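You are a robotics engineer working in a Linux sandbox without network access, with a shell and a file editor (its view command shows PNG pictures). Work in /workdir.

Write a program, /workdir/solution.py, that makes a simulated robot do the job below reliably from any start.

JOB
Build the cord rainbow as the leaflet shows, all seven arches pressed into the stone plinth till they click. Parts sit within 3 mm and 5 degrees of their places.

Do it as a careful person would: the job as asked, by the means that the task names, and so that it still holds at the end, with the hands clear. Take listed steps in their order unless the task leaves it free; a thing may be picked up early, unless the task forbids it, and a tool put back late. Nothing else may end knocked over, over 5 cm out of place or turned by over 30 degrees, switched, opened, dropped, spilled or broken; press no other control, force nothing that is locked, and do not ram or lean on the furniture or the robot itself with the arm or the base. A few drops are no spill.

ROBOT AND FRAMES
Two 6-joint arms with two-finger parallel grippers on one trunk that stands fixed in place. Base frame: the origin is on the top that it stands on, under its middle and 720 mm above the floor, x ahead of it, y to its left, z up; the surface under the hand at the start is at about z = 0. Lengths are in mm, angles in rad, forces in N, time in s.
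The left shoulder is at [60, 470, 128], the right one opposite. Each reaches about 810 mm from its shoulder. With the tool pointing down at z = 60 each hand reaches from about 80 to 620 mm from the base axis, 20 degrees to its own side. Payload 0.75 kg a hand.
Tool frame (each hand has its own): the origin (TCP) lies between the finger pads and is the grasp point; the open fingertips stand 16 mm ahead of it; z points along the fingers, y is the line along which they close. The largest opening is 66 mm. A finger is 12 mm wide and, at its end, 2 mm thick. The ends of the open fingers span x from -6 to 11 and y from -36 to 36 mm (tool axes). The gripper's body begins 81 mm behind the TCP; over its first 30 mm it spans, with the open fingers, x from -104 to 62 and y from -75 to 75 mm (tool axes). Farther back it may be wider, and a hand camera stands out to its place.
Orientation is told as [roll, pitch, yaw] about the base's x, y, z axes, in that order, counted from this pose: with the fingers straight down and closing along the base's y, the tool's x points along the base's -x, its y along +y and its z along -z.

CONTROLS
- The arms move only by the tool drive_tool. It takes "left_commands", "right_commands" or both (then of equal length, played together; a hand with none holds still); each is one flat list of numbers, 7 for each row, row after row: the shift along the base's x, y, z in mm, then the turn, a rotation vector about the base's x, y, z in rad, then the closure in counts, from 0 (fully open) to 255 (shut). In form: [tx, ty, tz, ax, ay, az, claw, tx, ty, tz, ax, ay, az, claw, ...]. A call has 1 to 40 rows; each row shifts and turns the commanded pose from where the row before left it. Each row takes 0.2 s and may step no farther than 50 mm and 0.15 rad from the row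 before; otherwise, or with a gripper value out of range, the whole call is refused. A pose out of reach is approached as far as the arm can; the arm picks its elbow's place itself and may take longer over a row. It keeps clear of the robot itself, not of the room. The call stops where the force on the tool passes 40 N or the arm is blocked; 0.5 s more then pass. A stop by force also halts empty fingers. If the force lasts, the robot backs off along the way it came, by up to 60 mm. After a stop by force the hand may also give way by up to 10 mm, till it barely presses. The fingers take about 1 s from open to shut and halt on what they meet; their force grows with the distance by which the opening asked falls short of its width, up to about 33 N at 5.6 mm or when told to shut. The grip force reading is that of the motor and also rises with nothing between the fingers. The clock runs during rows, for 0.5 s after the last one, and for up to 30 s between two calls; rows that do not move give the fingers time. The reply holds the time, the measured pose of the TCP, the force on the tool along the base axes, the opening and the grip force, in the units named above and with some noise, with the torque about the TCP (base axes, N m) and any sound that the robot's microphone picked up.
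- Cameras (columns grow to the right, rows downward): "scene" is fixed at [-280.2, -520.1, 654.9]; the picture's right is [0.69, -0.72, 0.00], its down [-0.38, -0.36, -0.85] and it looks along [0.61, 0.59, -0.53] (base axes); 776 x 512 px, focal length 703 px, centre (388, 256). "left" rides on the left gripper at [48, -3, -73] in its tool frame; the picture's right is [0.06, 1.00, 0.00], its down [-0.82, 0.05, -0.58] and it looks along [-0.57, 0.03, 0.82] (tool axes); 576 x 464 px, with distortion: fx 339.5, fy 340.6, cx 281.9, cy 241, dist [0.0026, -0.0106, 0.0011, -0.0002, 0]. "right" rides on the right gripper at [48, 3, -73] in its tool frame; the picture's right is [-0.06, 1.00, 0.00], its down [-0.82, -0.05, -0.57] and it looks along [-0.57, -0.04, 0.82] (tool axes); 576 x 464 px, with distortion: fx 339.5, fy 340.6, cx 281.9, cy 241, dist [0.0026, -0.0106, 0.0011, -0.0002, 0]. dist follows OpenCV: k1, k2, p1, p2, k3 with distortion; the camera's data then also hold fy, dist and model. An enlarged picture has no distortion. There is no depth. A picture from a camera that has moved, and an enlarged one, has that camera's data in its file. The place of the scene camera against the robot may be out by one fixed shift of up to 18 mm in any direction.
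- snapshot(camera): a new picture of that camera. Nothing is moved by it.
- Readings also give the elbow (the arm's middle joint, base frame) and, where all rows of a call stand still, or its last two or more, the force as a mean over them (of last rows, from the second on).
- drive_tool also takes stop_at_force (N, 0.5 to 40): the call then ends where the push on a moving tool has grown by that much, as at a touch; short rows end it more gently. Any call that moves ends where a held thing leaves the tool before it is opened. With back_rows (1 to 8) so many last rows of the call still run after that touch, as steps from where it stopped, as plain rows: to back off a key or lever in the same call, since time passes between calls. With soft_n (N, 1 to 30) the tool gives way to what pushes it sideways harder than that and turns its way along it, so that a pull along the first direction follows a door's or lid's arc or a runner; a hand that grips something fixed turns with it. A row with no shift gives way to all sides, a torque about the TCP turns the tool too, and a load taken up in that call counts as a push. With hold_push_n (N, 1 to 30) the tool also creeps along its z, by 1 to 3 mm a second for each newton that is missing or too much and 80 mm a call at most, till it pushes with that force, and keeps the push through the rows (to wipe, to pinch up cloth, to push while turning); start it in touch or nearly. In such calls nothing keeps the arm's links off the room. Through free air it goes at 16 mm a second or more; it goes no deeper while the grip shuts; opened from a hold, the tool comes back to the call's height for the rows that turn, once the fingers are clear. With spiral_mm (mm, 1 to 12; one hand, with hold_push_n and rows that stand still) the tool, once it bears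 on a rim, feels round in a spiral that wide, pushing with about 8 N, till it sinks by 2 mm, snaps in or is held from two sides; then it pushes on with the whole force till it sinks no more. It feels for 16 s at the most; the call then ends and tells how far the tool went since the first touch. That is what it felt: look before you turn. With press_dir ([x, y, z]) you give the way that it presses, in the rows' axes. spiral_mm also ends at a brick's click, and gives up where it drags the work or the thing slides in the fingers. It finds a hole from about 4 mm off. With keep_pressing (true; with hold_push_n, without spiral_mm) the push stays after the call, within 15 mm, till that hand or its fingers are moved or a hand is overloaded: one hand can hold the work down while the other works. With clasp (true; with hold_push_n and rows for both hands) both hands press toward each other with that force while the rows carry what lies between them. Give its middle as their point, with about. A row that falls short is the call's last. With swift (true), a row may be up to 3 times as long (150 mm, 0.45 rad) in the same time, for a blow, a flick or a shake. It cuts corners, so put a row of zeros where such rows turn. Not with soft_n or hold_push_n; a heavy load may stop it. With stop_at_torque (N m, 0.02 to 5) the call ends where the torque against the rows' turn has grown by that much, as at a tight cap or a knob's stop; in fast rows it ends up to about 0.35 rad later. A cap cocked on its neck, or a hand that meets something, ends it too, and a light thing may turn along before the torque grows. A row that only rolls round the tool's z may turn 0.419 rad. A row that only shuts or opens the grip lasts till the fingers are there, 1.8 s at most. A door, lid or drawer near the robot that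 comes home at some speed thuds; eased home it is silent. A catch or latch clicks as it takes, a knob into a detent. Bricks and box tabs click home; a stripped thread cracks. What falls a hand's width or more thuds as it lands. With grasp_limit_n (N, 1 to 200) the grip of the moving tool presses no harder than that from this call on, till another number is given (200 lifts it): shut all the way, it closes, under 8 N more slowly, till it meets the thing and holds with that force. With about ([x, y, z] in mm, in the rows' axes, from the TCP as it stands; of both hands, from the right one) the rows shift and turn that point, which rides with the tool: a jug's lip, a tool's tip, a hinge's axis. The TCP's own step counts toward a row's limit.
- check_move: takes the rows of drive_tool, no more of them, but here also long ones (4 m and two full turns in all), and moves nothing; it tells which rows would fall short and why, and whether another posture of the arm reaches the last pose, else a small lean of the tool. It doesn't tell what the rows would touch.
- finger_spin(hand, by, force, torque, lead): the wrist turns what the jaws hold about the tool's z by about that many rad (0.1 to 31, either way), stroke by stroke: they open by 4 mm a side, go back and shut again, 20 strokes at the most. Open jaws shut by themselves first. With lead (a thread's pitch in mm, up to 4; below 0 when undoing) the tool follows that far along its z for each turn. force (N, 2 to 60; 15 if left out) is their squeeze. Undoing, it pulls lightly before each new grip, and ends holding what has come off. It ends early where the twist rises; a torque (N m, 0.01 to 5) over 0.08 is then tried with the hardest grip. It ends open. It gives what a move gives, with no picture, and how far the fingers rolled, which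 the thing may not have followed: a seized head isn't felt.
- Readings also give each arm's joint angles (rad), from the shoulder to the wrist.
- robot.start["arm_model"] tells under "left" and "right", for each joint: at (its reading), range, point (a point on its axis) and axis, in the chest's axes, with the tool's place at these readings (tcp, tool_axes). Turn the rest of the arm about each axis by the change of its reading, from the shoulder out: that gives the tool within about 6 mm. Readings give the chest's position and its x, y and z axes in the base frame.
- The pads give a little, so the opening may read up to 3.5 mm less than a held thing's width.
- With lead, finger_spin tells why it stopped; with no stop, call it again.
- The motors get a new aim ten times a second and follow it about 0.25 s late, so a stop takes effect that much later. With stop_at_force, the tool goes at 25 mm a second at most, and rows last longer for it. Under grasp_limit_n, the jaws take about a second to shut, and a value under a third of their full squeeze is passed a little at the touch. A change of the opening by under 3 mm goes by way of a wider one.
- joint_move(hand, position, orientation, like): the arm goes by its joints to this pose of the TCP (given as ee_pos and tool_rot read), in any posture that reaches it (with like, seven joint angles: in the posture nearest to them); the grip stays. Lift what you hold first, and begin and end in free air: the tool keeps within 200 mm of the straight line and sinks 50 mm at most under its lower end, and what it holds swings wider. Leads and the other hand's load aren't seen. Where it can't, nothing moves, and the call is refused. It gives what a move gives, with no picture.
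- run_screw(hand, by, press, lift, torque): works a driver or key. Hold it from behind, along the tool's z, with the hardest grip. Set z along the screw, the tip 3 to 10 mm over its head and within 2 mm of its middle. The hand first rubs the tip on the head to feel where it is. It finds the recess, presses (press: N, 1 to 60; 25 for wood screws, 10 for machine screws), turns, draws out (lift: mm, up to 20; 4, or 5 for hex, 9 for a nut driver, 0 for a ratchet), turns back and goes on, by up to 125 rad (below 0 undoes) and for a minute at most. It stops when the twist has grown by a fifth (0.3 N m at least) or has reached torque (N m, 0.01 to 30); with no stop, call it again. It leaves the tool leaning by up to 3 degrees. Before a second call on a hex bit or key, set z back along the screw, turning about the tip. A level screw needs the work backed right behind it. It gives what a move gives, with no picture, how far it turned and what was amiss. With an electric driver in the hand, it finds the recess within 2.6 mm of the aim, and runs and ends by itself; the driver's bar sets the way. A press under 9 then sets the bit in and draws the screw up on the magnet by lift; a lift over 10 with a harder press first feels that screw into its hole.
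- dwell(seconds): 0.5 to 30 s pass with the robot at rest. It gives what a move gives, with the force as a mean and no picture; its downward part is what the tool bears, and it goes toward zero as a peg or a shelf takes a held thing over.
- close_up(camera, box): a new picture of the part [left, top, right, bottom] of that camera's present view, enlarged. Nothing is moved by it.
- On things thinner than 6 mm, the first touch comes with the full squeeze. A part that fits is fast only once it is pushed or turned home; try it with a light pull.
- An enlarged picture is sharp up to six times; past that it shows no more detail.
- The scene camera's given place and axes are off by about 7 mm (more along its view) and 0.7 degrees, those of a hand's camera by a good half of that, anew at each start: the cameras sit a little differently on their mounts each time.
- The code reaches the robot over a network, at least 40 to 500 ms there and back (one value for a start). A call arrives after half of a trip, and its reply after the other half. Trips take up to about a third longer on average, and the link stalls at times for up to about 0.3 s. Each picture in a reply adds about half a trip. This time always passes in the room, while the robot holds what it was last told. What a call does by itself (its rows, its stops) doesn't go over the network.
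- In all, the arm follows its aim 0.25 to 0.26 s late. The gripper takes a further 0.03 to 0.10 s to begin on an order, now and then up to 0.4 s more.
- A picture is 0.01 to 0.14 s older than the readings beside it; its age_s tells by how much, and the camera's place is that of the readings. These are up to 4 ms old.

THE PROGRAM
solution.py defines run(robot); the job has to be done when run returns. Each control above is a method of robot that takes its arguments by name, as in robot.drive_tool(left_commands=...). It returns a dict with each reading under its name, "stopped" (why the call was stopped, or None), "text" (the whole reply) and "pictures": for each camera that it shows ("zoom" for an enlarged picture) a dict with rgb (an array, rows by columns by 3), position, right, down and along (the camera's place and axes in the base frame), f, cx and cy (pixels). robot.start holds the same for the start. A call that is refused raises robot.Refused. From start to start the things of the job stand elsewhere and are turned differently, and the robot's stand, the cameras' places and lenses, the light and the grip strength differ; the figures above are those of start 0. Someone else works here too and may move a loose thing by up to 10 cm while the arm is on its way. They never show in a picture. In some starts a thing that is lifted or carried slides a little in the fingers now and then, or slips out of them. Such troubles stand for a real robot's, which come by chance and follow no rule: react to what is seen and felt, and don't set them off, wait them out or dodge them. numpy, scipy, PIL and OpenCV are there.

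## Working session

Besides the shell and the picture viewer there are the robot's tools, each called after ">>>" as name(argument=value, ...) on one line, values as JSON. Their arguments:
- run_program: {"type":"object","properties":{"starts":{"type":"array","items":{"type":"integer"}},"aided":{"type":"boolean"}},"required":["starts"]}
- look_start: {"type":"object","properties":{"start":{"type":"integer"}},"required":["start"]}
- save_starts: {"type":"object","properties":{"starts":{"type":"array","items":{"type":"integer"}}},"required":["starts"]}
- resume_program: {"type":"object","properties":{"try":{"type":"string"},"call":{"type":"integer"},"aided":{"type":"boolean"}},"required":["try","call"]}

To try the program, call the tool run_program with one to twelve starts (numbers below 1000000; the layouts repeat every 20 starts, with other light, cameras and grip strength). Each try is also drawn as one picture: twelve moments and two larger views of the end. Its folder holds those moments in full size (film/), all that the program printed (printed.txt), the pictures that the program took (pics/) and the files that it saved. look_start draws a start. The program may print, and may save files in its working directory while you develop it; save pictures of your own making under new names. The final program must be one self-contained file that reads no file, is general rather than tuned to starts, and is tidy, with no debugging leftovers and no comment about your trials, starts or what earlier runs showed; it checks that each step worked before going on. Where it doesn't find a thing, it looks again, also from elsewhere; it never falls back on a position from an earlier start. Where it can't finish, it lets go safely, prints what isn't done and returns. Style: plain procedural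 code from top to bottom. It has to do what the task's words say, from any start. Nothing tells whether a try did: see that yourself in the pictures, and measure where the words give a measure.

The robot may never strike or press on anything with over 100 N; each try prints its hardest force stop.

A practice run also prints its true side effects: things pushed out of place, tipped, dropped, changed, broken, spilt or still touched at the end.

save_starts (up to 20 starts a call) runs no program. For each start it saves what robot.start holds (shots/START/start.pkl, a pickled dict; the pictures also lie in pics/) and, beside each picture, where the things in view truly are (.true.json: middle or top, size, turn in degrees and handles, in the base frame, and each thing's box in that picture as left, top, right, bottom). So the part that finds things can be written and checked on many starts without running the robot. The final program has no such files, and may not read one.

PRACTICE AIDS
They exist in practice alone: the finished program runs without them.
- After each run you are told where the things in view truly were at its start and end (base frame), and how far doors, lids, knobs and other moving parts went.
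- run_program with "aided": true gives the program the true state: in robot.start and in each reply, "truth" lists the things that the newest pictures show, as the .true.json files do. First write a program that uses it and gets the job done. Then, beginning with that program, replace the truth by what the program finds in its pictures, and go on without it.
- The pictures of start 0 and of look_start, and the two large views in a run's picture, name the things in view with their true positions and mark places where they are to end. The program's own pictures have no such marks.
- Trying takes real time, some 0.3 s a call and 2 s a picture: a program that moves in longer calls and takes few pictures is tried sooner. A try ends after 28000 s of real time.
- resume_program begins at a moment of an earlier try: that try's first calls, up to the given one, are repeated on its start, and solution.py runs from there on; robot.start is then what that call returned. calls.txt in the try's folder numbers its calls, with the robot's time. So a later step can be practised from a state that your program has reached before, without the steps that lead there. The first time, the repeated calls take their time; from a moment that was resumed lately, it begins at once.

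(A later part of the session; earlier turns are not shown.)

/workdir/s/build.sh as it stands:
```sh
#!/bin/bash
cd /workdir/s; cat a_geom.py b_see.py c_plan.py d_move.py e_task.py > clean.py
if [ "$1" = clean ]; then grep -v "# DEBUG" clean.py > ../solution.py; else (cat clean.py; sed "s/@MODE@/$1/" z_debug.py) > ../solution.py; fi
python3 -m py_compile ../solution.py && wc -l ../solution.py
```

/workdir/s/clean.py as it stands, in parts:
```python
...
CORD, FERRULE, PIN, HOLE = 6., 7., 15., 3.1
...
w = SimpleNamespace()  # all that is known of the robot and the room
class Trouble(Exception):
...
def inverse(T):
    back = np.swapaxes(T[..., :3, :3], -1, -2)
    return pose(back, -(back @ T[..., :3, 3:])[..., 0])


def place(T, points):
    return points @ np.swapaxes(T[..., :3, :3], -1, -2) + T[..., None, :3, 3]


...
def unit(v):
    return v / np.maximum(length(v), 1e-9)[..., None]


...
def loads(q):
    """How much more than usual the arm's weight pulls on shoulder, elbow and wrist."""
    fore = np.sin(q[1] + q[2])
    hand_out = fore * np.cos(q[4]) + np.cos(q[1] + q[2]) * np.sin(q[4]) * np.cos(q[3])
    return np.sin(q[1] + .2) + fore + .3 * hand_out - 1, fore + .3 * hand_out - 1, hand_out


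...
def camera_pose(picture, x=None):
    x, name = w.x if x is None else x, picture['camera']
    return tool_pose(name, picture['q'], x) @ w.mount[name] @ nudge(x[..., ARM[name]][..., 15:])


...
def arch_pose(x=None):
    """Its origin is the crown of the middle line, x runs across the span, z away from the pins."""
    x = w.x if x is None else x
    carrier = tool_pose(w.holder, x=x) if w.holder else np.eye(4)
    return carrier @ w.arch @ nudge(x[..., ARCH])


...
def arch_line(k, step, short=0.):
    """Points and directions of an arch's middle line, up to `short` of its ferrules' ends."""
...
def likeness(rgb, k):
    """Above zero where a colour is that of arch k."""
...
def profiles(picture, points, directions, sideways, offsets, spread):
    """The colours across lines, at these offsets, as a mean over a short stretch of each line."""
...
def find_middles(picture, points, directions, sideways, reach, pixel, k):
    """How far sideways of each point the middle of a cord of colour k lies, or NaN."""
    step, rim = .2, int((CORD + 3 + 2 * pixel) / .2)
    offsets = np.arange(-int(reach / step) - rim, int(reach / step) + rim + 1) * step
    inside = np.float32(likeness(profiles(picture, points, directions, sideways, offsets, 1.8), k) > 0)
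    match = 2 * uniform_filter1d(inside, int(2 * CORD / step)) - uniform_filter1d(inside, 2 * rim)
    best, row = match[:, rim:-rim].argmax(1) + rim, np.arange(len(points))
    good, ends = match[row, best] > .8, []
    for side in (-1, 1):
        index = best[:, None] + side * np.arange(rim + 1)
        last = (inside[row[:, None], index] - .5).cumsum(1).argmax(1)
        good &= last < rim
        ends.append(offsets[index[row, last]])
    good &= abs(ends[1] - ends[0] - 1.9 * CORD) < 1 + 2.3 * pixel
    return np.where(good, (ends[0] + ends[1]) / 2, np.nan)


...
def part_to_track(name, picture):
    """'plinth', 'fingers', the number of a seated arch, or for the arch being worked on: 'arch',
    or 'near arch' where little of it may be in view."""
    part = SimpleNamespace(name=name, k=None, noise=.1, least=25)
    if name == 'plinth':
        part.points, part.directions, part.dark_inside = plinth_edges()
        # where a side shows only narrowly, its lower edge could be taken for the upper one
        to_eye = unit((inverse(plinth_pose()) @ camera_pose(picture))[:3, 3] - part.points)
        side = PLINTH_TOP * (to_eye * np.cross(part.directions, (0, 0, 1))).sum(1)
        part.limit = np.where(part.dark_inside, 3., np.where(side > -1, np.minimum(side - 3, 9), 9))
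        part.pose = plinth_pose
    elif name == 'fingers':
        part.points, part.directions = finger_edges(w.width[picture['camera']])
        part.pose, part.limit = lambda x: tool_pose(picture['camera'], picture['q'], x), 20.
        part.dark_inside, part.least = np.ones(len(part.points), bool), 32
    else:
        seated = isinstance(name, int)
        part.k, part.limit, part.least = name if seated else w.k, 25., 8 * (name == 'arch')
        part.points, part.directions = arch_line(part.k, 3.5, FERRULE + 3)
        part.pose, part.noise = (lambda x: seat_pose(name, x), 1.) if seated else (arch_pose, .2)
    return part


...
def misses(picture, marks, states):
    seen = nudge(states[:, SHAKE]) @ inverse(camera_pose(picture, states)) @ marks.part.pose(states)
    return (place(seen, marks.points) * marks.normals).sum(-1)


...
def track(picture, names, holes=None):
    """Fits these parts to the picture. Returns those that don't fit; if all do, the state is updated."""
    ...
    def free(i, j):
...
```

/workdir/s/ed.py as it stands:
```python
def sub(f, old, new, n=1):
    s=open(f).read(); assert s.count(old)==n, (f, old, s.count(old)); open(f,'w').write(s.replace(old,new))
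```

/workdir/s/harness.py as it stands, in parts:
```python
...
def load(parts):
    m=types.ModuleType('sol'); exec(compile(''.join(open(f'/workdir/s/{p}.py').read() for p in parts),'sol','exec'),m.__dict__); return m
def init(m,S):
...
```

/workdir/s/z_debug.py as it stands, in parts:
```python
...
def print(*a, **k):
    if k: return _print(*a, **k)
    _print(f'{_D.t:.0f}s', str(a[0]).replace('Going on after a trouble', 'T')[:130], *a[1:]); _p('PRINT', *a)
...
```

View /workdir/o.png

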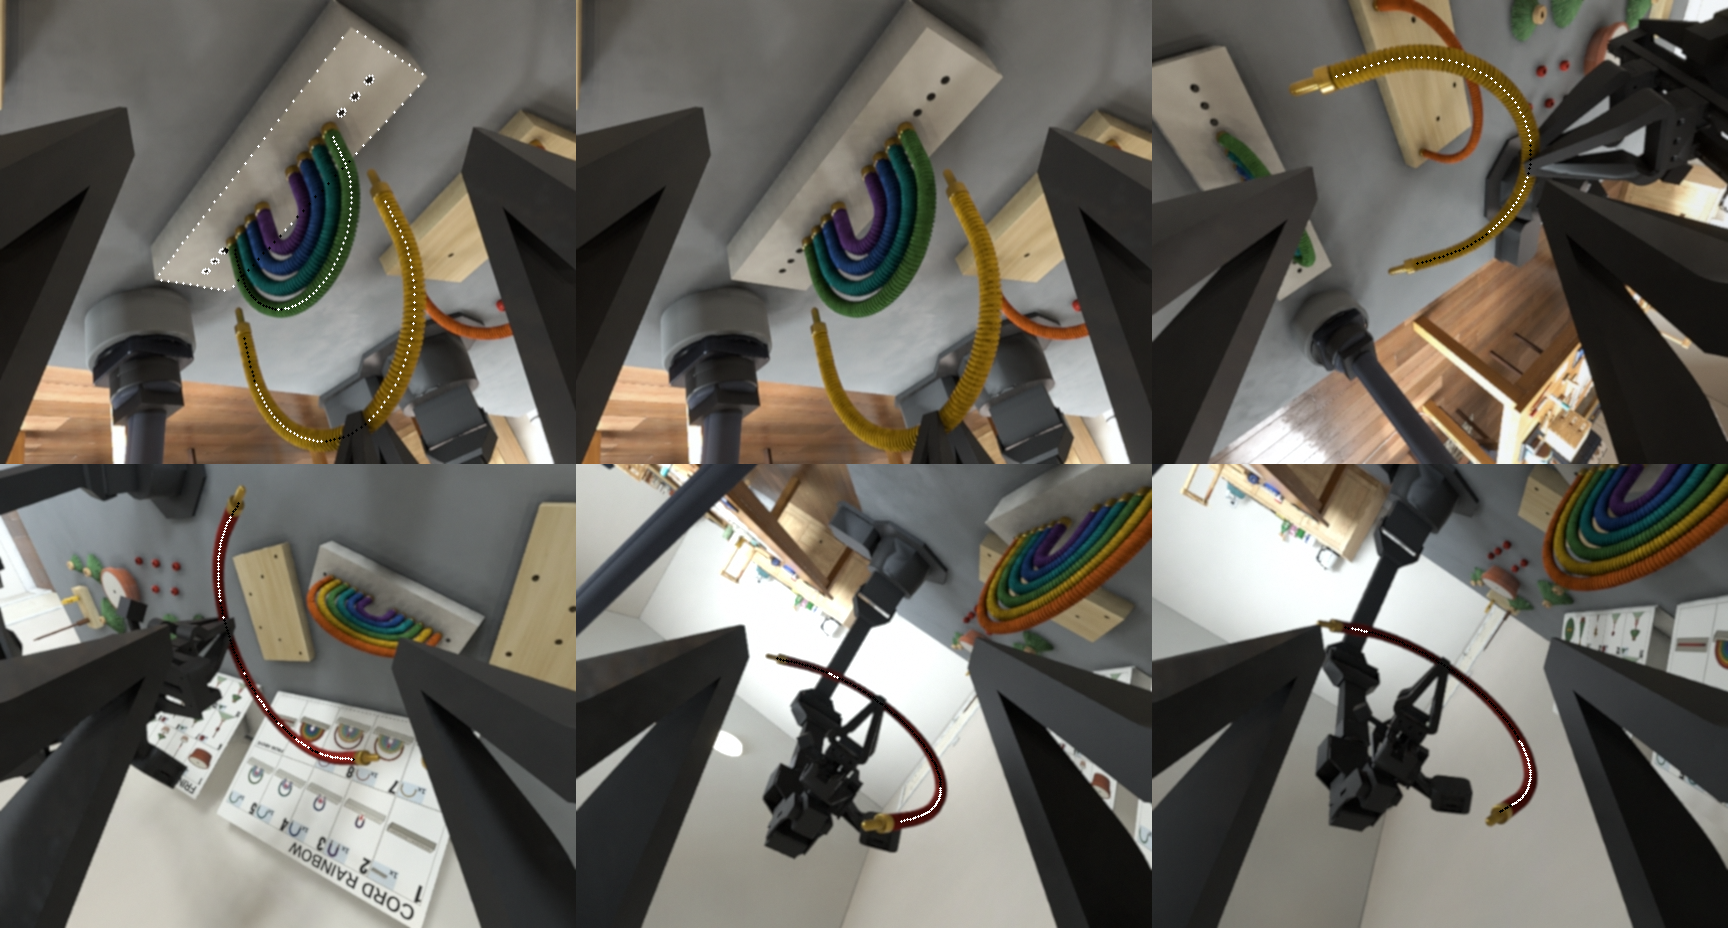

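```bash
cd /workdir/s; cat > tprof.py <<'EOF'
from harness import *
import cv2
m=load(['a_geom','b_see','c_plan','d_move','e_task']); w=m.w
def show(f,idxs):
    st,pic,names,holes=pickle.load(open(f,'rb')); vars(w).update(pickle.loads(st))
    k=w.k; print(f,'k',k,'balance',w.balance[pic['camera']])
    T=m.inverse(m.camera_pose(pic))@m.arch_pose()
    P,D=m.arch_line(k,3.5,m.FERRULE+3); P=m.place(T,P); D=D@T[:3,:3].T; S=m.unit(np.cross(P,D))
    off=np.arange(-10,10.1,1.)
    prof=m.profiles(pic,P,D,S,off,1.8); hsv=cv2.cvtColor(np.ascontiguousarray(prof,np.float32),cv2.COLOR_RGB2HSV)
    L=m.likeness(prof,k)
    print('pixel median',np.median(P[:,2])/pic['f'])
    for i in idxs:
        print(i,'pixel %.2f'%(P[i,2]/pic['f']),''.join('#' if v>0 else '.' for v in L[i]))
        print('  h',*['%3d'%v for v in hsv[i,:,0]]); print('  s',*['%3d'%(100*v) for v in hsv[i,:,1]]); print('  v',*['%3d'%v for v in hsv[i,:,2]])
show('../runs/028_start121/bad_318_7.pkl',[3,-4])
show('../runs/028_start121/bad_339_12.pkl',[3,-4])
show('../runs/028_start118/bad_367_10.pkl',[30,50,-10])
show('../runs/028_start118/bad_367_8.pkl',[-3,-20])
EOF
python tprof.py
```

```text
../runs/028_start121/bad_318_7.pkl k 4 balance [0.99 1.   1.02]
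pixel median 0.5441594671422587
3 pixel 0.71 .......#########.....
  h 203 201 202 205 203  57  39  41  43  43  43  43  43  43  43  42  41  41 102 199 201
  s   5   5   5   5   4   2  26  63  84  88  89  90  91  90  88  80  55  21   1   5   6
  v 172 172 172 172 172 163 141 120 116 114 109 106 103 106 112 120 136 158 167 173 174
-4 pixel 0.55 .....##########......
  h 145 113  97  41  41  43  43  43  42  42  42  42  42  42  42  39  38  69  84  80  79
  s   0   1   1   7  36  68  83  86  89  91  89  87  86  86  83  57  18   2   1   1   1
  v 120 119 118 120 142 160 150 132 114 106 111 120 127 130 130 128 120 112 110 109 108
../runs/028_start121/bad_339_12.pkl k 4 balance [0.99 1.   1.02]
pixel median 0.6338246873058523
3 pixel 0.81 ......########.......
  h 203 202 200  60  39  39  41  42  42  42  43  42  42  42  41  40  45 187 201 201 201
  s   5   4   3   1  16  43  72  87  91  92  91  91  88  79  57  29   7   3   6   7   7
  v 142 142 142 136 126 109 100  99  97  96  97 100 105 112 123 138 147 151 155 155 156
-4 pixel 0.49 .....###########.....
  h  86  85  73  51  40  41  43  43  43  42  42  42  41  42  42  40  37  49  62  58  54
  s   2   1   1   3  25  61  81  85  85  88  92  92  91  90  87  64  24   4   2   2   2
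  v  96  96  96  96 109 147 154 145 134 116  98  94  99 104 109 110  97  89  88  88  87
../runs/028_start118/bad_367_10.pkl k 6 balance [1.03 1.   0.98]
pixel median 1.083861412015078
30 pixel 0.95 ........#######......
  h  37  36  35  35  28  18  10   6   4   4   4   3   4   4   5   8  16  27  33  36  36
  s   7   7   7   8   9  14  25  48  71  79  80  81  83  84  76  43  19  10   8   8   8
  v 219 221 222 222 219 200 158 115  96  93  91  86  78  68  61  75 127 186 219 227 225
50 pixel 1.12 ........######.......
  h  53  54  52  47  37  25  14   7   4   3   3   3   3   3   4   6  16  33  45  51  51
  s   3   3   3   3   4   6  13  30  59  77  81  82  82  75  51  23  10   5   4   3   3
  v 235 236 237 237 228 197 147  97  68  65  68  68  64  61  69 101 153 203 232 240 241
-10 pixel 1.10 .....................
  h  22  22  23  22  16  10   3   0 359   0 359 359 359   1   6  15  22  23  23  23  21
  s   4   4   4   4   6  10  22  40  50  51  51  50  44  29  13   6   4   4   4   4   4
  v 261 261 261 258 222 158  98  68  63  65  67  66  64  77 124 191 247 261 260 261 261
../runs/028_start118/bad_367_8.pkl k 6 balance [1.03 1.   0.98]
pixel median 0.9787048300158393
-3 pixel 0.72 .....................
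  h 190 183  99  44  40  40  40  40  40  40  39  39  39  38  37  37  39  86 138 138 133
  s   3   3   2  15  36  53  62  67  69  69  70  70  68  63  50  30  10   1   1   1   1
  v 114 113 113 116 125 131 129 121 114 109 107 106 111 117 119 115 110 107 108 107 106
-20 pixel 0.88 ......#########......
  h 141 173 182   3   3   3   3   4   4   4   5   5   5   5   5   4   2 357 347 163 153
  s   1   1   0   2  12  31  56  75  82  85  85  85  85  85  78  51  21   6   0   1   1
  v 117 118 118 120 123 119 106  97  90  84  79  77  75  72  68  74  94 111 115 115 113
```

```bash
cd /workdir/s; cat > tbad.py <<'EOF'
from harness import *
import glob
def variant(change):
    src=''.join(open(f'/workdir/s/{p}.py').read() for p in ['a_geom','b_see','c_plan','d_move','e_task'])
    for a,b in change:
        assert a in src; src=src.replace(a,b)
    m=types.ModuleType('sol'); exec(compile(src,'sol','exec'),m.__dict__); return m
old="    good &= abs(ends[1] - ends[0] - 1.9 * CORD) < 1 + 2.3 * pixel\n"
new="    lacking = (1.9 * CORD - ends[1] + ends[0]) * picture['f'] / points[:, 2]\n    good &= (lacking > -2.3 - 1/pixel) & (lacking < 4 + 1/pixel)\n"
ms=[variant([]),variant([(old,new)])]
for f in sorted(glob.glob('/workdir/runs/02[3-8]*/bad_*.pkl')):
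    st,pic,names,holes=pickle.load(open(f,'rb')); out=[]; res=[]
    if not ('arch' in names or 'near arch' in names): continue
    for m in ms:
        w=m.w; vars(w).update(pickle.loads(st))
        bad=m.track(dict(pic),names,holes); marks,x,sur=w.last_fit; k=marks[-1]
        c=np.zeros(len(k.free),bool); c[k.found]=abs(m.misses(pic,k,x[None])[0])<.2+2*k.part.noise+.7*k.pixel
        out.append(f"{'BAD' if bad else 'ok '} {c.sum()}/{len(k.points)}/{k.free.sum()} {c[:6].sum()}/{k.free[:6].sum()},{c[-6:].sum()}/{k.free[-6:].sum()} s{sur:.0f}"); res.append(bool(bad))
    if res[0]!=res[1]: print(f[14:],w.k,*out,sep=' | ')
    else: tot=globals().get('tot',0)+1
print('same',tot)
EOF
python tbad.py
```

```text
023_start70/bad_341_3.pkl | 6 | BAD 78/78/96 6/6,1/6 s2 | ok  96/96/96 6/6,6/6 s2
024_start106/bad_81_1.pkl | 0 | BAD 11/13/22 6/6,0/6 s5 | ok  21/21/21 6/6,6/6 s7
024_start106/bad_81_2.pkl | 0 | BAD 20/20/25 1/6,6/6 s10 | ok  25/25/25 6/6,6/6 s11
025_start114/bad_101_1.pkl | 2 | BAD 47/47/55 4/6,0/6 s0 | ok  55/55/55 6/6,6/6 s0
025_start117/bad_109_1.pkl | 2 | BAD 46/46/55 3/6,0/6 s0 | ok  55/55/55 6/6,6/6 s0
025_start119/bad_231_1.pkl | 6 | BAD 100/100/105 1/6,6/6 s0 | ok  105/105/105 6/6,6/6 s1
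027_start118/bad_127_1.pkl | 2 | BAD 26/26/49 0/6,6/6 s3 | ok  48/48/49 5/6,6/6 s6
027_start20/bad_53_1.pkl | 0 | BAD 18/18/24 6/6,1/6 s0 | ok  24/24/24 6/6,6/6 s1
028_start118/bad_36_1.pkl | 0 | BAD 22/22/29 6/6,1/6 s0 | ok  29/29/29 6/6,6/6 s1
028_start118/bad_377_12.pkl | 6 | BAD 40/41/92 4/6,5/6 s3 | ok  82/83/92 4/6,5/6 s4
028_start118/bad_99_7.pkl | 0 | BAD 9/9/16 0/6,0/0 s3 | ok  16/16/16 6/6,0/0 s5
028_start121/bad_314_3.pkl | 4 | BAD 46/46/68 0/6,6/6 s4 | ok  67/67/68 6/6,6/6 s4
028_start121/bad_314_4.pkl | 4 | BAD 45/45/68 0/6,6/6 s3 | ok  67/67/68 6/6,6/6 s3
028_start121/bad_314_5.pkl | 4 | BAD 46/46/69 0/6,6/6 s0 | ok  67/67/68 6/6,6/6 s0
028_start121/bad_318_6.pkl | 4 | BAD 59/59/70 0/6,6/6 s5 | ok  69/69/70 6/6,6/6 s4
028_start121/bad_318_7.pkl | 4 | BAD 59/59/70 0/6,6/6 s3 | ok  69/69/70 6/6,6/6 s3
028_start121/bad_318_8.pkl | 4 | BAD 60/60/71 0/6,6/6 s1 | ok  70/70/71 6/6,6/6 s1
028_start121/bad_322_10.pkl | 4 | BAD 56/56/70 0/6,6/6 s2 | ok  69/69/70 6/6,6/6 s3
028_start121/bad_322_11.pkl | 4 | BAD 59/59/70 0/6,6/6 s0 | ok  69/69/70 6/6,6/6 s0
028_start121/bad_322_9.pkl | 4 | BAD 56/56/70 0/6,6/6 s4 | ok  69/69/70 6/6,6/6 s5
028_start121/bad_339_12.pkl | 4 | BAD 54/54/73 0/6,6/6 s4 | ok  73/73/74 6/6,6/6 s4
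028_start121/bad_339_13.pkl | 4 | BAD 55/55/74 0/6,6/6 s0 | ok  73/73/74 6/6,6/6 s0
028_start121/bad_349_14.pkl | 4 | BAD 48/48/70 0/6,6/6 s10 | ok  70/70/70 6/6,6/6 s13
028_start122/bad_309_1.pkl | 6 | BAD 80/80/103 0/6,6/6 s3 | ok  103/103/103 6/6,6/6 s4
same 34
```

```bash
cd /workdir/s; cat > e12.py <<'EOF'
from ed import sub
sub('b_see.py','''    good &= abs(ends[1] - ends[0] - 1.9 * CORD) < 1 + 2.3 * pixel
''','''    excess, blur = ends[1] - ends[0] - 1.9 * CORD, points[:, 2] / picture['f']
    good &= (excess < 1 + 2.3 * blur) & (excess > -1 - 4 * blur)  # blurred rims lose their colour
''')
EOF
python e12.py; ./build.sh; cd ../runs; grep -B6 -A3 "slipped out" 028_start123/log.txt | tail -12 | cut -c1-200; for d in 028*; do echo -n "$d "; grep -c "lower_pins False" $d/log.txt | tr '\n' ' '; grep -c "lower_pins True" $d/log.txt; done
```

```text
1805 ../solution.py
 397.0 #200 go l [249.3 435.5 331.6] err [-0.7  2.8  1.6] 0.4deg w 65.7
--
 445.2 #223 straight r 1.3 err [0.6 0.3 0.2] 0.3deg  F [-2.4, -1.3, -9.1] w 22.2
 446.6 #224 TRUTH CHANGE green cord arch [ 246. -432.    6.  160.   90.] -> [ 249. -433.    6.  161.   90.]
 446.6 #224 open r 0 -> 11.0 33.2 shifted [-0.1  0.5 -0.4]
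 446.6 #224 < grasp True
 446.6 #224 > way_out right 3
 446.6 #224 < way_out [0. 0. 1.]
 449.7 #225 PRINT Going on after a trouble: the green arch slipped out.
 449.7 #225 > pick 3
 449.7 #225 > search_table 3
 452.4 #226 open r 66 -> 65.6 0.0 shifted [-0.2  0.2 -1.9]
028_start118 0 7
028_start120 1 7
028_start121 2 7
028_start122 0 7
028_start123 0 7
028_start124 0 7
```

>>> run_program(starts=[121,125,129,130,132,133,134,135,136,137,138,139], aided=true)

```text
start 121: the program ran to its end; ended at 544 s after 284 calls; force stops 0; side effects: none; picture: runs/029_start121/film.png
truly, at the start (base frame, mm): stone plinth middle [226.0, 35.0, 17.0], turned 9.0 degrees; purple cord arch middle [269.0, 312.0, 43.0], turned 23.0 degrees; blue cord arch middle [317.0, -254.0, 50.0], turned 16.0 degrees; teal cord arch middle [286.0, 271.0, 57.0], turned 23.0 degrees; green cord arch middle [305.0, -212.0, 64.0], turned 16.0 degrees; yellow cord arch middle [234.0, 392.0, 71.0], turned 23.0 degrees; orange cord arch middle [292.0, -170.0, 78.0], turned 16.0 degrees; red cord arch middle [251.0, 352.0, 85.0], turned 23.0 degrees; arch rack middle [260.0, 332.0, 11.0], turned -67.0 degrees; arch rack middle [305.0, -212.0, 11.0], turned -74.0 degrees; small fringe tier middle [360.0, -450.0, 18.0], turned -159.0 degrees; spacer bead middle [270.0, -515.0, 8.0], turned 90.0 degrees; tree leaflet middle [579.0, -490.0, 133.0], turned -90.0 degrees; spacer bead middle [205.0, -560.0, 8.0], turned 90.0 degrees; large fringe tier middle [390.0, -580.0, 22.0], turned 127.0 degrees; spacer bead middle [270.0, -600.0, 8.0], turned 90.0 degrees
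truly, at the end (base frame, mm): stone plinth middle [225.0, 35.0, 17.0], turned 9.0 degrees; purple cord arch middle [225.0, 35.0, 55.0], turned -171.0 degrees; blue cord arch middle [225.0, 35.0, 62.0], turned 9.0 degrees; teal cord arch middle [225.0, 35.0, 69.0], turned 9.0 degrees; green cord arch middle [225.0, 35.0, 76.0], turned 9.0 degrees; yellow cord arch middle [225.0, 35.0, 83.0], turned 9.0 degrees; orange cord arch middle [225.0, 35.0, 90.0], turned 9.0 degrees; red cord arch middle [225.0, 35.0, 97.0], turned 9.0 degrees; spacer bead middle [210.0, -480.0, 8.0], turned 90.0 degrees; arch rack middle [260.0, 332.0, 11.0], turned -67.0 degrees; spacer bead middle [270.0, -515.0, 8.0], turned 90.0 degrees; small fringe tier middle [360.0, -450.0, 18.0], turned -159.0 degrees; spacer bead middle [205.0, -560.0, 8.0], turned 90.0 degrees; spacer bead middle [270.0, -600.0, 8.0], turned 90.0 degrees; large fringe tier middle [390.0, -580.0, 22.0], turned 127.0 degrees; arch rack middle [305.0, -212.0, 11.0], turned -74.0 degrees
END t=544 calls=284 cpu=34 seated=7 clicks=7

start 125: the program ran to its end; ended at 558 s after 272 calls; force stops 0; side effects: none; picture: runs/029_start125/film.png
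truly, at the start (base frame, mm): stone plinth middle [199.0, -7.0, 17.0], turned -57.0 degrees; purple cord arch middle [162.0, 223.0, 43.0], turned 5.0 degrees; blue cord arch middle [224.0, -302.0, 50.0], turned -25.0 degrees; teal cord arch middle [166.0, 179.0, 57.0], turned 5.0 degrees; green cord arch middle [243.0, -262.0, 64.0], turned -25.0 degrees; yellow cord arch middle [155.0, 311.0, 71.0], turned 5.0 degrees; orange cord arch middle [261.0, -222.0, 78.0], turned -25.0 degrees; red cord arch middle [158.0, 267.0, 85.0], turned 5.0 degrees; small fringe tier middle [310.0, -500.0, 18.0], turned -159.0 degrees; tree leaflet middle [529.0, -540.0, 133.0], turned -90.0 degrees; arch rack middle [243.0, -262.0, 11.0], turned -115.0 degrees; arch rack middle [160.0, 245.0, 11.0], turned -85.0 degrees; large fringe tier middle [340.0, -630.0, 22.0], turned 127.0 degrees; rainbow leaflet middle [495.0, -66.0, 133.0], turned -92.0 degrees
truly, at the end (base frame, mm): stone plinth middle [199.0, -7.0, 17.0], turned -57.0 degrees; purple cord arch middle [199.0, -7.0, 55.0], turned 123.0 degrees; blue cord arch middle [199.0, -7.0, 62.0], turned 123.0 degrees; teal cord arch middle [199.0, -7.0, 69.0], turned -57.0 degrees; green cord arch middle [199.0, -7.0, 76.0], turned 123.0 degrees; yellow cord arch middle [199.0, -7.0, 83.0], turned -57.0 degrees; orange cord arch middle [199.0, -7.0, 90.0], turned 123.0 degrees; red cord arch middle [199.0, -7.0, 97.0], turned -57.0 degrees; small fringe tier middle [310.0, -500.0, 18.0], turned -159.0 degrees; spacer bead middle [220.0, -565.0, 8.0], turned 90.0 degrees; arch rack middle [243.0, -262.0, 11.0], turned -115.0 degrees; arch rack middle [160.0, 245.0, 11.0], turned -85.0 degrees; large fringe tier middle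 [340.0, -630.0, 22.0], turned 127.0 degrees; tree leaflet middle [529.0, -540.0, 133.0], turned -90.0 degrees; spacer bead middle [220.0, -650.0, 8.0], turned 90.0 degrees
END t=558 calls=272 cpu=33 seated=7 clicks=7

start 129: the program ran to its end; ended at 617 s after 289 calls; force stops 0; side effects: none; picture: runs/029_start129/film.png
truly, at the start (base frame, mm): stone plinth middle [269.0, 106.0, 17.0], turned -142.0 degrees; purple cord arch middle [371.0, 354.0, 43.0], turned 17.0 degrees; blue cord arch middle [290.0, -146.0, 50.0], turned 0.0 degrees; teal cord arch middle [384.0, 312.0, 57.0], turned 17.0 degrees; green cord arch middle [290.0, -102.0, 64.0], turned 0.0 degrees; yellow cord arch middle [345.0, 438.0, 71.0], turned 17.0 degrees; orange cord arch middle [290.0, -58.0, 78.0], turned 0.0 degrees; red cord arch middle [358.0, 396.0, 85.0], turned 17.0 degrees; arch rack middle [290.0, -102.0, 11.0], turned -90.0 degrees; small fringe tier middle [410.0, -400.0, 18.0], turned -159.0 degrees; spacer bead middle [320.0, -465.0, 8.0], turned 90.0 degrees; rainbow leaflet middle [625.0, 95.0, 133.0], turned -92.0 degrees; arch rack middle [364.0, 375.0, 11.0], turned -73.0 degrees; tree leaflet middle [629.0, -440.0, 133.0], turned -90.0 degrees; large fringe tier middle [440.0, -530.0, 22.0], turned 127.0 degrees
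truly, at the end (base frame, mm): stone plinth middle [269.0, 106.0, 17.0], turned -142.0 degrees; purple cord arch middle [269.0, 106.0, 55.0], turned -142.0 degrees; blue cord arch middle [269.0, 106.0, 62.0], turned 38.0 degrees; teal cord arch middle [269.0, 106.0, 69.0], turned -142.0 degrees; green cord arch middle [269.0, 106.0, 76.0], turned 38.0 degrees; yellow cord arch middle [269.0, 106.0, 83.0], turned -142.0 degrees; orange cord arch middle [270.0, 106.0, 91.0], turned 38.0 degrees; red cord arch middle [269.0, 106.0, 97.0], turned -142.0 degrees; spacer bead middle [260.0, -430.0, 8.0], turned 90.0 degrees; spacer bead middle [320.0, -465.0, 8.0], turned 90.0 degrees; spacer bead middle [255.0, -510.0, 8.0], turned 90.0 degrees; arch rack middle [364.0, 375.0, 11.0], turned -73.0 degrees; spacer bead middle [320.0, -550.0, 8.0], turned 90.0 degrees; small fringe tier middle [410.0, -400.0, 18.0], turned -159.0 degrees; large fringe tier middle [440.0, -530.0, 22.0], turned 127.0 degrees; tree stand middle [325.0, -700.0, 23.0], turned -90.0 degrees
END t=617 calls=289 cpu=37 seated=7 clicks=7

start 130: the program ran to its end; ended at 566 s after 286 calls; force stops 0; side effects: none; picture: runs/029_start130/film.png
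truly, at the start (base frame, mm): stone plinth middle [328.0, 199.0, 17.0], turned 8.0 degrees; purple cord arch middle [368.0, 462.0, 43.0], turned -18.0 degrees; blue cord arch middle [248.0, -102.0, 50.0], turned -12.0 degrees; teal cord arch middle [354.0, 420.0, 57.0], turned -18.0 degrees; green cord arch middle [257.0, -59.0, 64.0], turned -12.0 degrees; yellow cord arch middle [395.0, 546.0, 71.0], turned -18.0 degrees; orange cord arch middle [266.0, -16.0, 78.0], turned -12.0 degrees; red cord arch middle [382.0, 504.0, 85.0], turned -18.0 degrees; arch rack middle [257.0, -59.0, 11.0], turned -102.0 degrees; small fringe tier middle [410.0, -300.0, 18.0], turned -159.0 degrees; spacer bead middle [260.0, -330.0, 8.0], turned 90.0 degrees; arch rack middle [375.0, 483.0, 11.0], turned -108.0 degrees; rainbow leaflet middle [634.0, 200.0, 133.0], turned -90.0 degrees; spacer bead middle [320.0, -365.0, 8.0], turned 90.0 degrees; spacer bead middle [255.0, -410.0, 8.0], turned 90.0 degrees; tree leaflet middle [629.0, -340.0, 133.0], turned -90.0 degrees
truly, at the end (base frame, mm): stone plinth middle [328.0, 199.0, 17.0], turned 8.0 degrees; purple cord arch middle [328.0, 199.0, 55.0], turned 7.0 degrees; blue cord arch middle [328.0, 199.0, 62.0], turned -173.0 degrees; teal cord arch middle [328.0, 199.0, 69.0], turned 8.0 degrees; green cord arch middle [328.0, 199.0, 76.0], turned 8.0 degrees; yellow cord arch middle [328.0, 199.0, 83.0], turned 8.0 degrees; orange cord arch middle [328.0, 199.0, 90.0], turned 8.0 degrees; red cord arch middle [328.0, 199.0, 97.0], turned 7.0 degrees; spacer bead middle [255.0, -410.0, 8.0], turned 90.0 degrees; spacer bead middle [320.0, -450.0, 8.0], turned 90.0 degrees; spacer bead middle [320.0, -365.0, 8.0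], turned 90.0 degrees; spacer bead middle [260.0, -330.0, 8.0], turned 90.0 degrees; arch rack middle [375.0, 483.0, 11.0], turned -108.0 degrees; tree stand middle [325.0, -600.0, 23.0], turned -90.0 degrees; large fringe tier middle [440.0, -430.0, 22.0], turned 127.0 degrees; small fringe tier middle [410.0, -300.0, 18.0], turned -159.0 degrees
END t=566 calls=286 cpu=31 seated=7 clicks=7

start 132: the program ran to its end; ended at 515 s after 281 calls; force stops 0; side effects: none; picture: runs/029_start132/film.png
truly, at the start (base frame, mm): stone plinth middle [206.0, 191.0, 17.0], turned -36.0 degrees; purple cord arch middle [333.0, 391.0, 43.0], turned -1.0 degrees; blue cord arch middle [182.0, -105.0, 50.0], turned -3.0 degrees; teal cord arch middle [332.0, 347.0, 57.0], turned -1.0 degrees; green cord arch middle [184.0, -61.0, 64.0], turned -3.0 degrees; yellow cord arch middle [334.0, 479.0, 71.0], turned -1.0 degrees; orange cord arch middle [186.0, -17.0, 78.0], turned -3.0 degrees; red cord arch middle [333.0, 435.0, 85.0], turned -1.0 degrees; large fringe tier middle [390.0, -480.0, 22.0], turned 127.0 degrees; tree leaflet middle [579.0, -390.0, 133.0], turned -90.0 degrees; rainbow leaflet middle [492.0, 73.0, 133.0], turned -77.0 degrees; small fringe tier middle [360.0, -350.0, 18.0], turned -159.0 degrees; tree stand middle [275.0, -650.0, 23.0], turned -90.0 degrees; arch rack middle [333.0, 413.0, 11.0], turned -91.0 degrees; arch rack middle [184.0, -61.0, 11.0], turned -93.0 degrees
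truly, at the end (base frame, mm): stone plinth middle [206.0, 191.0, 17.0], turned -36.0 degrees; purple cord arch middle [206.0, 191.0, 55.0], turned -36.0 degrees; blue cord arch middle [206.0, 191.0, 62.0], turned 144.0 degrees; teal cord arch middle [206.0, 191.0, 69.0], turned -36.0 degrees; green cord arch middle [206.0, 191.0, 76.0], turned -36.0 degrees; yellow cord arch middle [206.0, 191.0, 83.0], turned -36.0 degrees; orange cord arch middle [206.0, 191.0, 90.0], turned -36.0 degrees; red cord arch middle [206.0, 191.0, 97.0], turned -36.0 degrees; spacer bead middle [270.0, -415.0, 8.0], turned 90.0 degrees; spacer bead middle [205.0, -460.0, 8.0], turned 90.0 degrees; spacer bead middle [270.0, -500.0, 8.0], turned 90.0 degrees; spacer bead middle [210.0, -380.0, 8.0], turned 90.0 degrees; arch rack middle [333.0, 413.0, 11.0], turned -91.0 degrees; small fringe tier middle [360.0, -350.0, 18.0], turned -159.0 degrees; large fringe tier middle [390.0, -480.0, 22.0], turned 127.0 degrees; tree stand middle [275.0, -650.0, 23.0], turned -90.0 degrees
END t=515 calls=281 cpu=35 seated=7 clicks=7

start 133: the program ran to its end; ended at 577 s after 279 calls; force stops 0; side effects: none; picture: runs/029_start133/film.png
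truly, at the start (base frame, mm): stone plinth middle [255.0, 83.0, 17.0], turned -170.0 degrees; purple cord arch middle [317.0, 306.0, 43.0], turned -10.0 degrees; blue cord arch middle [243.0, -119.0, 50.0], turned 4.0 degrees; teal cord arch middle [309.0, 263.0, 57.0], turned -10.0 degrees; green cord arch middle [240.0, -75.0, 64.0], turned 4.0 degrees; yellow cord arch middle [333.0, 393.0, 71.0], turned -10.0 degrees; orange cord arch middle [238.0, -31.0, 78.0], turned 4.0 degrees; red cord arch middle [325.0, 349.0, 85.0], turned -10.0 degrees; arch rack middle [240.0, -75.0, 11.0], turned -86.0 degrees; rainbow leaflet middle [527.0, -14.0, 133.0], turned -82.0 degrees; arch rack middle [321.0, 328.0, 11.0], turned -100.0 degrees; small fringe tier middle [360.0, -450.0, 18.0], turned -159.0 degrees; tree leaflet middle [579.0, -490.0, 133.0], turned -90.0 degrees
truly, at the end (base frame, mm): stone plinth middle [255.0, 83.0, 17.0], turned -170.0 degrees; purple cord arch middle [255.0, 83.0, 55.0], turned -170.0 degrees; blue cord arch middle [255.0, 83.0, 62.0], turned 10.0 degrees; teal cord arch middle [255.0, 83.0, 69.0], turned 10.0 degrees; green cord arch middle [255.0, 83.0, 76.0], turned 10.0 degrees; yellow cord arch middle [255.0, 83.0, 83.0], turned 10.0 degrees; orange cord arch middle [255.0, 83.0, 90.0], turned 10.0 degrees; red cord arch middle [255.0, 83.0, 97.0], turned 10.0 degrees; spacer bead middle [210.0, -480.0, 8.0], turned 90.0 degrees; spacer bead middle [270.0, -515.0, 8.0], turned 90.0 degrees; small fringe tier middle [360.0, -450.0, 18.0], turned -159.0 degrees; arch rack middle [321.0, 328.0, 11.0], turned -100.0 degrees; spacer bead middle [205.0, -560.0, 8.0], turned 90.0 degrees; spacer bead middle [270.0, -600.0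, 8.0], turned 90.0 degrees; large fringe tier middle [390.0, -580.0, 22.0], turned 127.0 degrees; tree leaflet middle [579.0, -490.0, 133.0], turned -90.0 degrees
END t=577 calls=279 cpu=35 seated=7 clicks=7

start 134: the program ran to its end; ended at 587 s after 278 calls; force stops 0; side effects: none; picture: runs/029_start134/film.png
truly, at the start (base frame, mm): stone plinth middle [232.0, -38.0, 17.0], turned 73.0 degrees; purple cord arch middle [113.0, 193.0, 43.0], turned -9.0 degrees; blue cord arch middle [234.0, -322.0, 50.0], turned 0.0 degrees; teal cord arch middle [106.0, 149.0, 57.0], turned -9.0 degrees; green cord arch middle [234.0, -278.0, 64.0], turned 0.0 degrees; yellow cord arch middle [128.0, 279.0, 71.0], turned -9.0 degrees; orange cord arch middle [234.0, -234.0, 78.0], turned 0.0 degrees; red cord arch middle [120.0, 236.0, 85.0], turned -9.0 degrees; arch rack middle [234.0, -278.0, 11.0], turned -90.0 degrees; rainbow leaflet middle [462.0, -109.0, 133.0], turned -88.0 degrees; small fringe tier middle [260.0, -550.0, 18.0], turned -159.0 degrees; tree leaflet middle [479.0, -590.0, 133.0], turned -90.0 degrees; large fringe tier middle [290.0, -680.0, 22.0], turned 127.0 degrees
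truly, at the end (base frame, mm): stone plinth middle [232.0, -38.0, 17.0], turned 73.0 degrees; purple cord arch middle [232.0, -38.0, 55.0], turned -108.0 degrees; blue cord arch middle [232.0, -38.0, 62.0], turned 73.0 degrees; teal cord arch middle [232.0, -38.0, 69.0], turned -107.0 degrees; green cord arch middle [232.0, -38.0, 76.0], turned 73.0 degrees; yellow cord arch middle [232.0, -38.0, 83.0], turned 73.0 degrees; orange cord arch middle [232.0, -38.0, 90.0], turned 73.0 degrees; red cord arch middle [232.0, -38.0, 97.0], turned -107.0 degrees; small fringe tier middle [260.0, -550.0, 18.0], turned -159.0 degrees; arch rack middle [234.0, -278.0, 11.0], turned -90.0 degrees; tree leaflet middle [479.0, -590.0, 133.0], turned -90.0 degrees; spacer bead middle [170.0, -615.0, 8.0], turned 90.0 degrees; spacer bead middle [110.0, -580.0, 8.0], turned 90.0 degrees; large fringe tier middle [290.0, -680.0, 22.0], turned 127.0 degrees; arch rack middle [117.0, 214.0, 11.0], turned -99.0 degrees; spacer bead middle [105.0, -660.0, 8.0], turned 90.0 degrees
END t=587 calls=278 cpu=37 seated=7 clicks=7

start 135: the program ran to its end; ended at 607 s after 331 calls; force stops 0; side effects: none; picture: runs/029_start135/film.png
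truly, at the start (base frame, mm): stone plinth middle [427.0, 6.0, 17.0], turned 75.0 degrees; purple cord arch middle [268.0, 264.0, 43.0], turned -16.0 degrees; blue cord arch middle [335.0, -315.0, 50.0], turned 1.0 degrees; teal cord arch middle [256.0, 221.0, 57.0], turned -16.0 degrees; green cord arch middle [335.0, -271.0, 64.0], turned 1.0 degrees; yellow cord arch middle [293.0, 348.0, 71.0], turned -16.0 degrees; orange cord arch middle [334.0, -227.0, 78.0], turned 1.0 degrees; red cord arch middle [280.0, 306.0, 85.0], turned -16.0 degrees; arch rack middle [335.0, -271.0, 11.0], turned -89.0 degrees; arch rack middle [274.0, 285.0, 11.0], turned -106.0 degrees; rainbow leaflet middle [618.0, 1.0, 133.0], turned -91.0 degrees; small fringe tier middle [410.0, -500.0, 18.0], turned -159.0 degrees; spacer bead middle [260.0, -530.0, 8.0], turned 90.0 degrees; spacer bead middle [320.0, -565.0, 8.0], turned 90.0 degrees
truly, at the end (base frame, mm): stone plinth middle [428.0, 6.0, 17.0], turned 75.0 degrees; purple cord arch middle [428.0, 6.0, 55.0], turned -105.0 degrees; blue cord arch middle [428.0, 6.0, 62.0], turned 75.0 degrees; teal cord arch middle [428.0, 6.0, 69.0], turned -105.0 degrees; green cord arch middle [428.0, 6.0, 76.0], turned 75.0 degrees; yellow cord arch middle [428.0, 6.0, 83.0], turned 75.0 degrees; orange cord arch middle [428.0, 6.0, 90.0], turned 75.0 degrees; red cord arch middle [428.0, 6.0, 97.0], turned -105.0 degrees; spacer bead middle [260.0, -530.0, 8.0], turned 90.0 degrees; arch rack middle [275.0, 285.0, 11.0], turned -103.0 degrees; spacer bead middle [320.0, -565.0, 8.0], turned 90.0 degrees; small fringe tier middle [410.0, -500.0, 18.0], turned -159.0 degrees; arch rack middle [334.0, -272.0, 11.0], turned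 -90.0 degrees; spacer bead middle [255.0, -610.0, 8.0], turned 90.0 degrees; spacer bead middle [320.0, -650.0, 8.0], turned 90.0 degrees; large fringe tier middle [440.0, -630.0, 22.0], turned 127.0 degrees
END t=607 calls=331 cpu=40 seated=7 clicks=7

start 136: the program ran to its end; ended at 598 s after 311 calls; force stops 0; side effects: none; picture: runs/029_start136/film.png
truly, at the start (base frame, mm): stone plinth middle [342.0, 219.0, 17.0], turned -26.0 degrees; purple cord arch middle [305.0, 438.0, 43.0], turned 7.0 degrees; blue cord arch middle [367.0, -45.0, 50.0], turned 23.0 degrees; teal cord arch middle [311.0, 395.0, 57.0], turned 7.0 degrees; green cord arch middle [350.0, -5.0, 64.0], turned 23.0 degrees; yellow cord arch middle [295.0, 526.0, 71.0], turned 7.0 degrees; orange cord arch middle [332.0, 35.0, 78.0], turned 23.0 degrees; red cord arch middle [300.0, 482.0, 85.0], turned 7.0 degrees; large fringe tier middle [440.0, -430.0, 22.0], turned 127.0 degrees; tree stand middle [325.0, -600.0, 23.0], turned -90.0 degrees; small fringe tier middle [410.0, -300.0, 18.0], turned -159.0 degrees; tree leaflet middle [629.0, -340.0, 133.0], turned -90.0 degrees; largest fringe tier middle [430.0, -770.0, 24.0], turned 90.0 degrees; arch rack middle [303.0, 460.0, 11.0], turned -83.0 degrees; rainbow leaflet middle [607.0, 164.0, 133.0], turned -94.0 degrees; arch rack middle [350.0, -5.0, 11.0], turned -67.0 degrees
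truly, at the end (base frame, mm): stone plinth middle [342.0, 219.0, 17.0], turned -26.0 degrees; purple cord arch middle [342.0, 219.0, 55.0], turned -25.0 degrees; blue cord arch middle [342.0, 219.0, 62.0], turned 154.0 degrees; teal cord arch middle [342.0, 219.0, 69.0], turned -26.0 degrees; green cord arch middle [342.0, 219.0, 76.0], turned 154.0 degrees; yellow cord arch middle [342.0, 219.0, 83.0], turned -26.0 degrees; orange cord arch middle [342.0, 219.0, 90.0], turned 154.0 degrees; red cord arch middle [342.0, 219.0, 97.0], turned -26.0 degrees; spacer bead middle [255.0, -410.0, 8.0], turned 90.0 degrees; arch rack middle [303.0, 460.0, 11.0], turned -83.0 degrees; spacer bead middle [320.0, -450.0, 8.0], turned 90.0 degrees; spacer bead middle [320.0, -365.0, 8.0], turned 90.0 degrees; spacer bead middle [260.0, -330.0, 8.0], turned 90.0 degrees; tree stand middle [325.0, -600.0, 23.0], turned -90.0 degrees; large fringe tier middle [440.0, -430.0, 22.0], turned 127.0 degrees; small fringe tier middle [410.0, -300.0, 18.0], turned -159.0 degrees
400s T: stopped in row 5 (left hand): the held thing left the tool; the commanded pose is now the measured one.
END t=598 calls=311 cpu=35 seated=7 clicks=7

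start 137: the program ran to its end; ended at 528 s after 282 calls; force stops 0; side effects: none; picture: runs/029_start137/film.png
truly, at the start (base frame, mm): stone plinth middle [241.0, -68.0, 17.0], turned -22.0 degrees; purple cord arch middle [119.0, 179.0, 43.0], turned -27.0 degrees; blue cord arch middle [221.0, -318.0, 50.0], turned 16.0 degrees; teal cord arch middle [99.0, 140.0, 57.0], turned -27.0 degrees; green cord arch middle [208.0, -275.0, 64.0], turned 16.0 degrees; yellow cord arch middle [160.0, 257.0, 71.0], turned -27.0 degrees; orange cord arch middle [196.0, -233.0, 78.0], turned 16.0 degrees; red cord arch middle [139.0, 218.0, 85.0], turned -27.0 degrees; small fringe tier middle [310.0, -500.0, 18.0], turned -159.0 degrees; arch rack middle [208.0, -275.0, 11.0], turned -74.0 degrees; spacer bead middle [220.0, -565.0, 8.0], turned 90.0 degrees; spacer bead middle [160.0, -530.0, 8.0], turned 90.0 degrees; tree leaflet middle [529.0, -540.0, 133.0], turned -90.0 degrees; large fringe tier middle [340.0, -630.0, 22.0], turned 127.0 degrees; spacer bead middle [155.0, -610.0, 8.0], turned 90.0 degrees; spacer bead middle [220.0, -650.0, 8.0], turned 90.0 degrees
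truly, at the end (base frame, mm): stone plinth middle [241.0, -68.0, 17.0], turned -22.0 degrees; purple cord arch middle [241.0, -68.0, 55.0], turned 158.0 degrees; blue cord arch middle [241.0, -68.0, 62.0], turned -22.0 degrees; teal cord arch middle [241.0, -68.0, 69.0], turned -22.0 degrees; green cord arch middle [241.0, -68.0, 76.0], turned -22.0 degrees; yellow cord arch middle [241.0, -68.0, 83.0], turned -22.0 degrees; orange cord arch middle [241.0, -68.0, 90.0], turned -22.0 degrees; red cord arch middle [241.0, -68.0, 97.0], turned -22.0 degrees; small fringe tier middle [310.0, -500.0, 18.0], turned -159.0 degrees; spacer bead middle [160.0, -530.0, 8.0], turned 90.0 degrees; spacer bead middle [220.0, -565.0, 8.0], turned 90.0 degrees; arch rack middle [208.0, -275.0, 11.0], turned -74.0 degrees; tree leaflet middle [529.0, -540.0, 133.0], turned -90.0 degrees; large fringe tier middle [340.0, -630.0, 22.0], turned 127.0 degrees; spacer bead middle [155.0, -610.0, 8.0], turned 90.0 degrees; spacer bead middle [220.0, -650.0, 8.0], turned 90.0 degrees
END t=528 calls=282 cpu=35 seated=7 clicks=7

start 138: the program ran to its end; ended at 548 s after 260 calls; force stops 0; side effects: none; picture: runs/029_start138/film.png
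truly, at the start (base frame, mm): stone plinth middle [295.0, -11.0, 17.0], turned -113.0 degrees; purple cord arch middle [303.0, 204.0, 43.0], turned -4.0 degrees; blue cord arch middle [336.0, -284.0, 50.0], turned 10.0 degrees; teal cord arch middle [299.0, 161.0, 57.0], turned -4.0 degrees; green cord arch middle [329.0, -240.0, 64.0], turned 10.0 degrees; yellow cord arch middle [309.0, 292.0, 71.0], turned -4.0 degrees; orange cord arch middle [321.0, -197.0, 78.0], turned 10.0 degrees; red cord arch middle [306.0, 248.0, 85.0], turned -4.0 degrees; arch rack middle [304.0, 226.0, 11.0], turned -94.0 degrees; small fringe tier middle [410.0, -500.0, 18.0], turned -159.0 degrees; spacer bead middle [260.0, -530.0, 8.0], turned 90.0 degrees; spacer bead middle [320.0, -565.0, 8.0], turned 90.0 degrees; arch rack middle [329.0, -240.0, 11.0], turned -80.0 degrees; spacer bead middle [255.0, -610.0, 8.0], turned 90.0 degrees; large fringe tier middle [440.0, -630.0, 22.0], turned 127.0 degrees; spacer bead middle [320.0, -650.0, 8.0], turned 90.0 degrees
truly, at the end (base frame, mm): stone plinth middle [295.0, -11.0, 17.0], turned -113.0 degrees; purple cord arch middle [295.0, -11.0, 55.0], turned -113.0 degrees; blue cord arch middle [295.0, -11.0, 62.0], turned 67.0 degrees; teal cord arch middle [295.0, -11.0, 69.0], turned -112.0 degrees; green cord arch middle [295.0, -11.0, 76.0], turned 67.0 degrees; yellow cord arch middle [295.0, -11.0, 83.0], turned 68.0 degrees; orange cord arch middle [295.0, -11.0, 90.0], turned 67.0 degrees; red cord arch middle [295.0, -11.0, 97.0], turned -112.0 degrees; spacer bead middle [260.0, -530.0, 8.0], turned 90.0 degrees; spacer bead middle [320.0, -565.0, 8.0], turned 90.0 degrees; small fringe tier middle [410.0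, -500.0, 18.0], turned -159.0 degrees; spacer bead middle [255.0, -610.0, 8.0], turned 90.0 degrees; arch rack middle [329.0, -241.0, 11.0], turned -80.0 degrees; arch rack middle [304.0, 226.0, 11.0], turned -94.0 degrees; spacer bead middle [320.0, -650.0, 8.0], turned 90.0 degrees; large fringe tier middle [440.0, -630.0, 22.0], turned 127.0 degrees
END t=548 calls=260 cpu=35 seated=7 clicks=7

start 139: the program ran to its end; ended at 502 s after 259 calls; force stops 0; side effects: none; picture: runs/029_start139/film.png
truly, at the start (base frame, mm): stone plinth middle [247.0, 77.0, 17.0], turned -25.0 degrees; purple cord arch middle [269.0, 308.0, 43.0], turned 24.0 degrees; blue cord arch middle [207.0, -246.0, 50.0], turned -37.0 degrees; teal cord arch middle [288.0, 267.0, 57.0], turned 24.0 degrees; green cord arch middle [233.0, -210.0, 64.0], turned -37.0 degrees; yellow cord arch middle [233.0, 388.0, 71.0], turned 24.0 degrees; orange cord arch middle [260.0, -175.0, 78.0], turned -37.0 degrees; red cord arch middle [251.0, 348.0, 85.0], turned 24.0 degrees; arch rack middle [233.0, -210.0, 11.0], turned -127.0 degrees; small fringe tier middle [360.0, -450.0, 18.0], turned -159.0 degrees; arch rack middle [260.0, 328.0, 11.0], turned -66.0 degrees; spacer bead middle [270.0, -515.0, 8.0], turned 90.0 degrees; tree leaflet middle [579.0, -490.0, 133.0], turned -90.0 degrees; large fringe tier middle [390.0, -580.0, 22.0], turned 127.0 degrees; rainbow leaflet middle [547.0, -21.0, 133.0], turned -89.0 degrees
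truly, at the end (base frame, mm): stone plinth middle [247.0, 77.0, 17.0], turned -25.0 degrees; purple cord arch middle [247.0, 77.0, 55.0], turned -25.0 degrees; blue cord arch middle [247.0, 77.0, 62.0], turned -25.0 degrees; teal cord arch middle [247.0, 77.0, 69.0], turned -25.0 degrees; green cord arch middle [247.0, 77.0, 76.0], turned -25.0 degrees; yellow cord arch middle [247.0, 77.0, 83.0], turned -25.0 degrees; orange cord arch middle [247.0, 77.0, 90.0], turned -25.0 degrees; red cord arch middle [247.0, 77.0, 97.0], turned -25.0 degrees; spacer bead middle [210.0, -480.0, 8.0], turned 90.0 degrees; spacer bead middle [270.0, -515.0, 8.0], turned 90.0 degrees; arch rack middle [260.0, 328.0, 11.0], turned -66.0 degrees; small fringe tier middle [360.0, -450.0, 18.0], turned -159.0 degrees; spacer bead middle [205.0, -560.0, 8.0], turned 90.0 degrees; spacer bead middle [270.0, -600.0, 8.0], turned 90.0 degrees; large fringe tier middle [390.0, -580.0, 22.0], turned 127.0 degrees; arch rack middle [232.0, -211.0, 11.0], turned -127.0 degrees
END t=502 calls=259 cpu=34 seated=7 clicks=7
```

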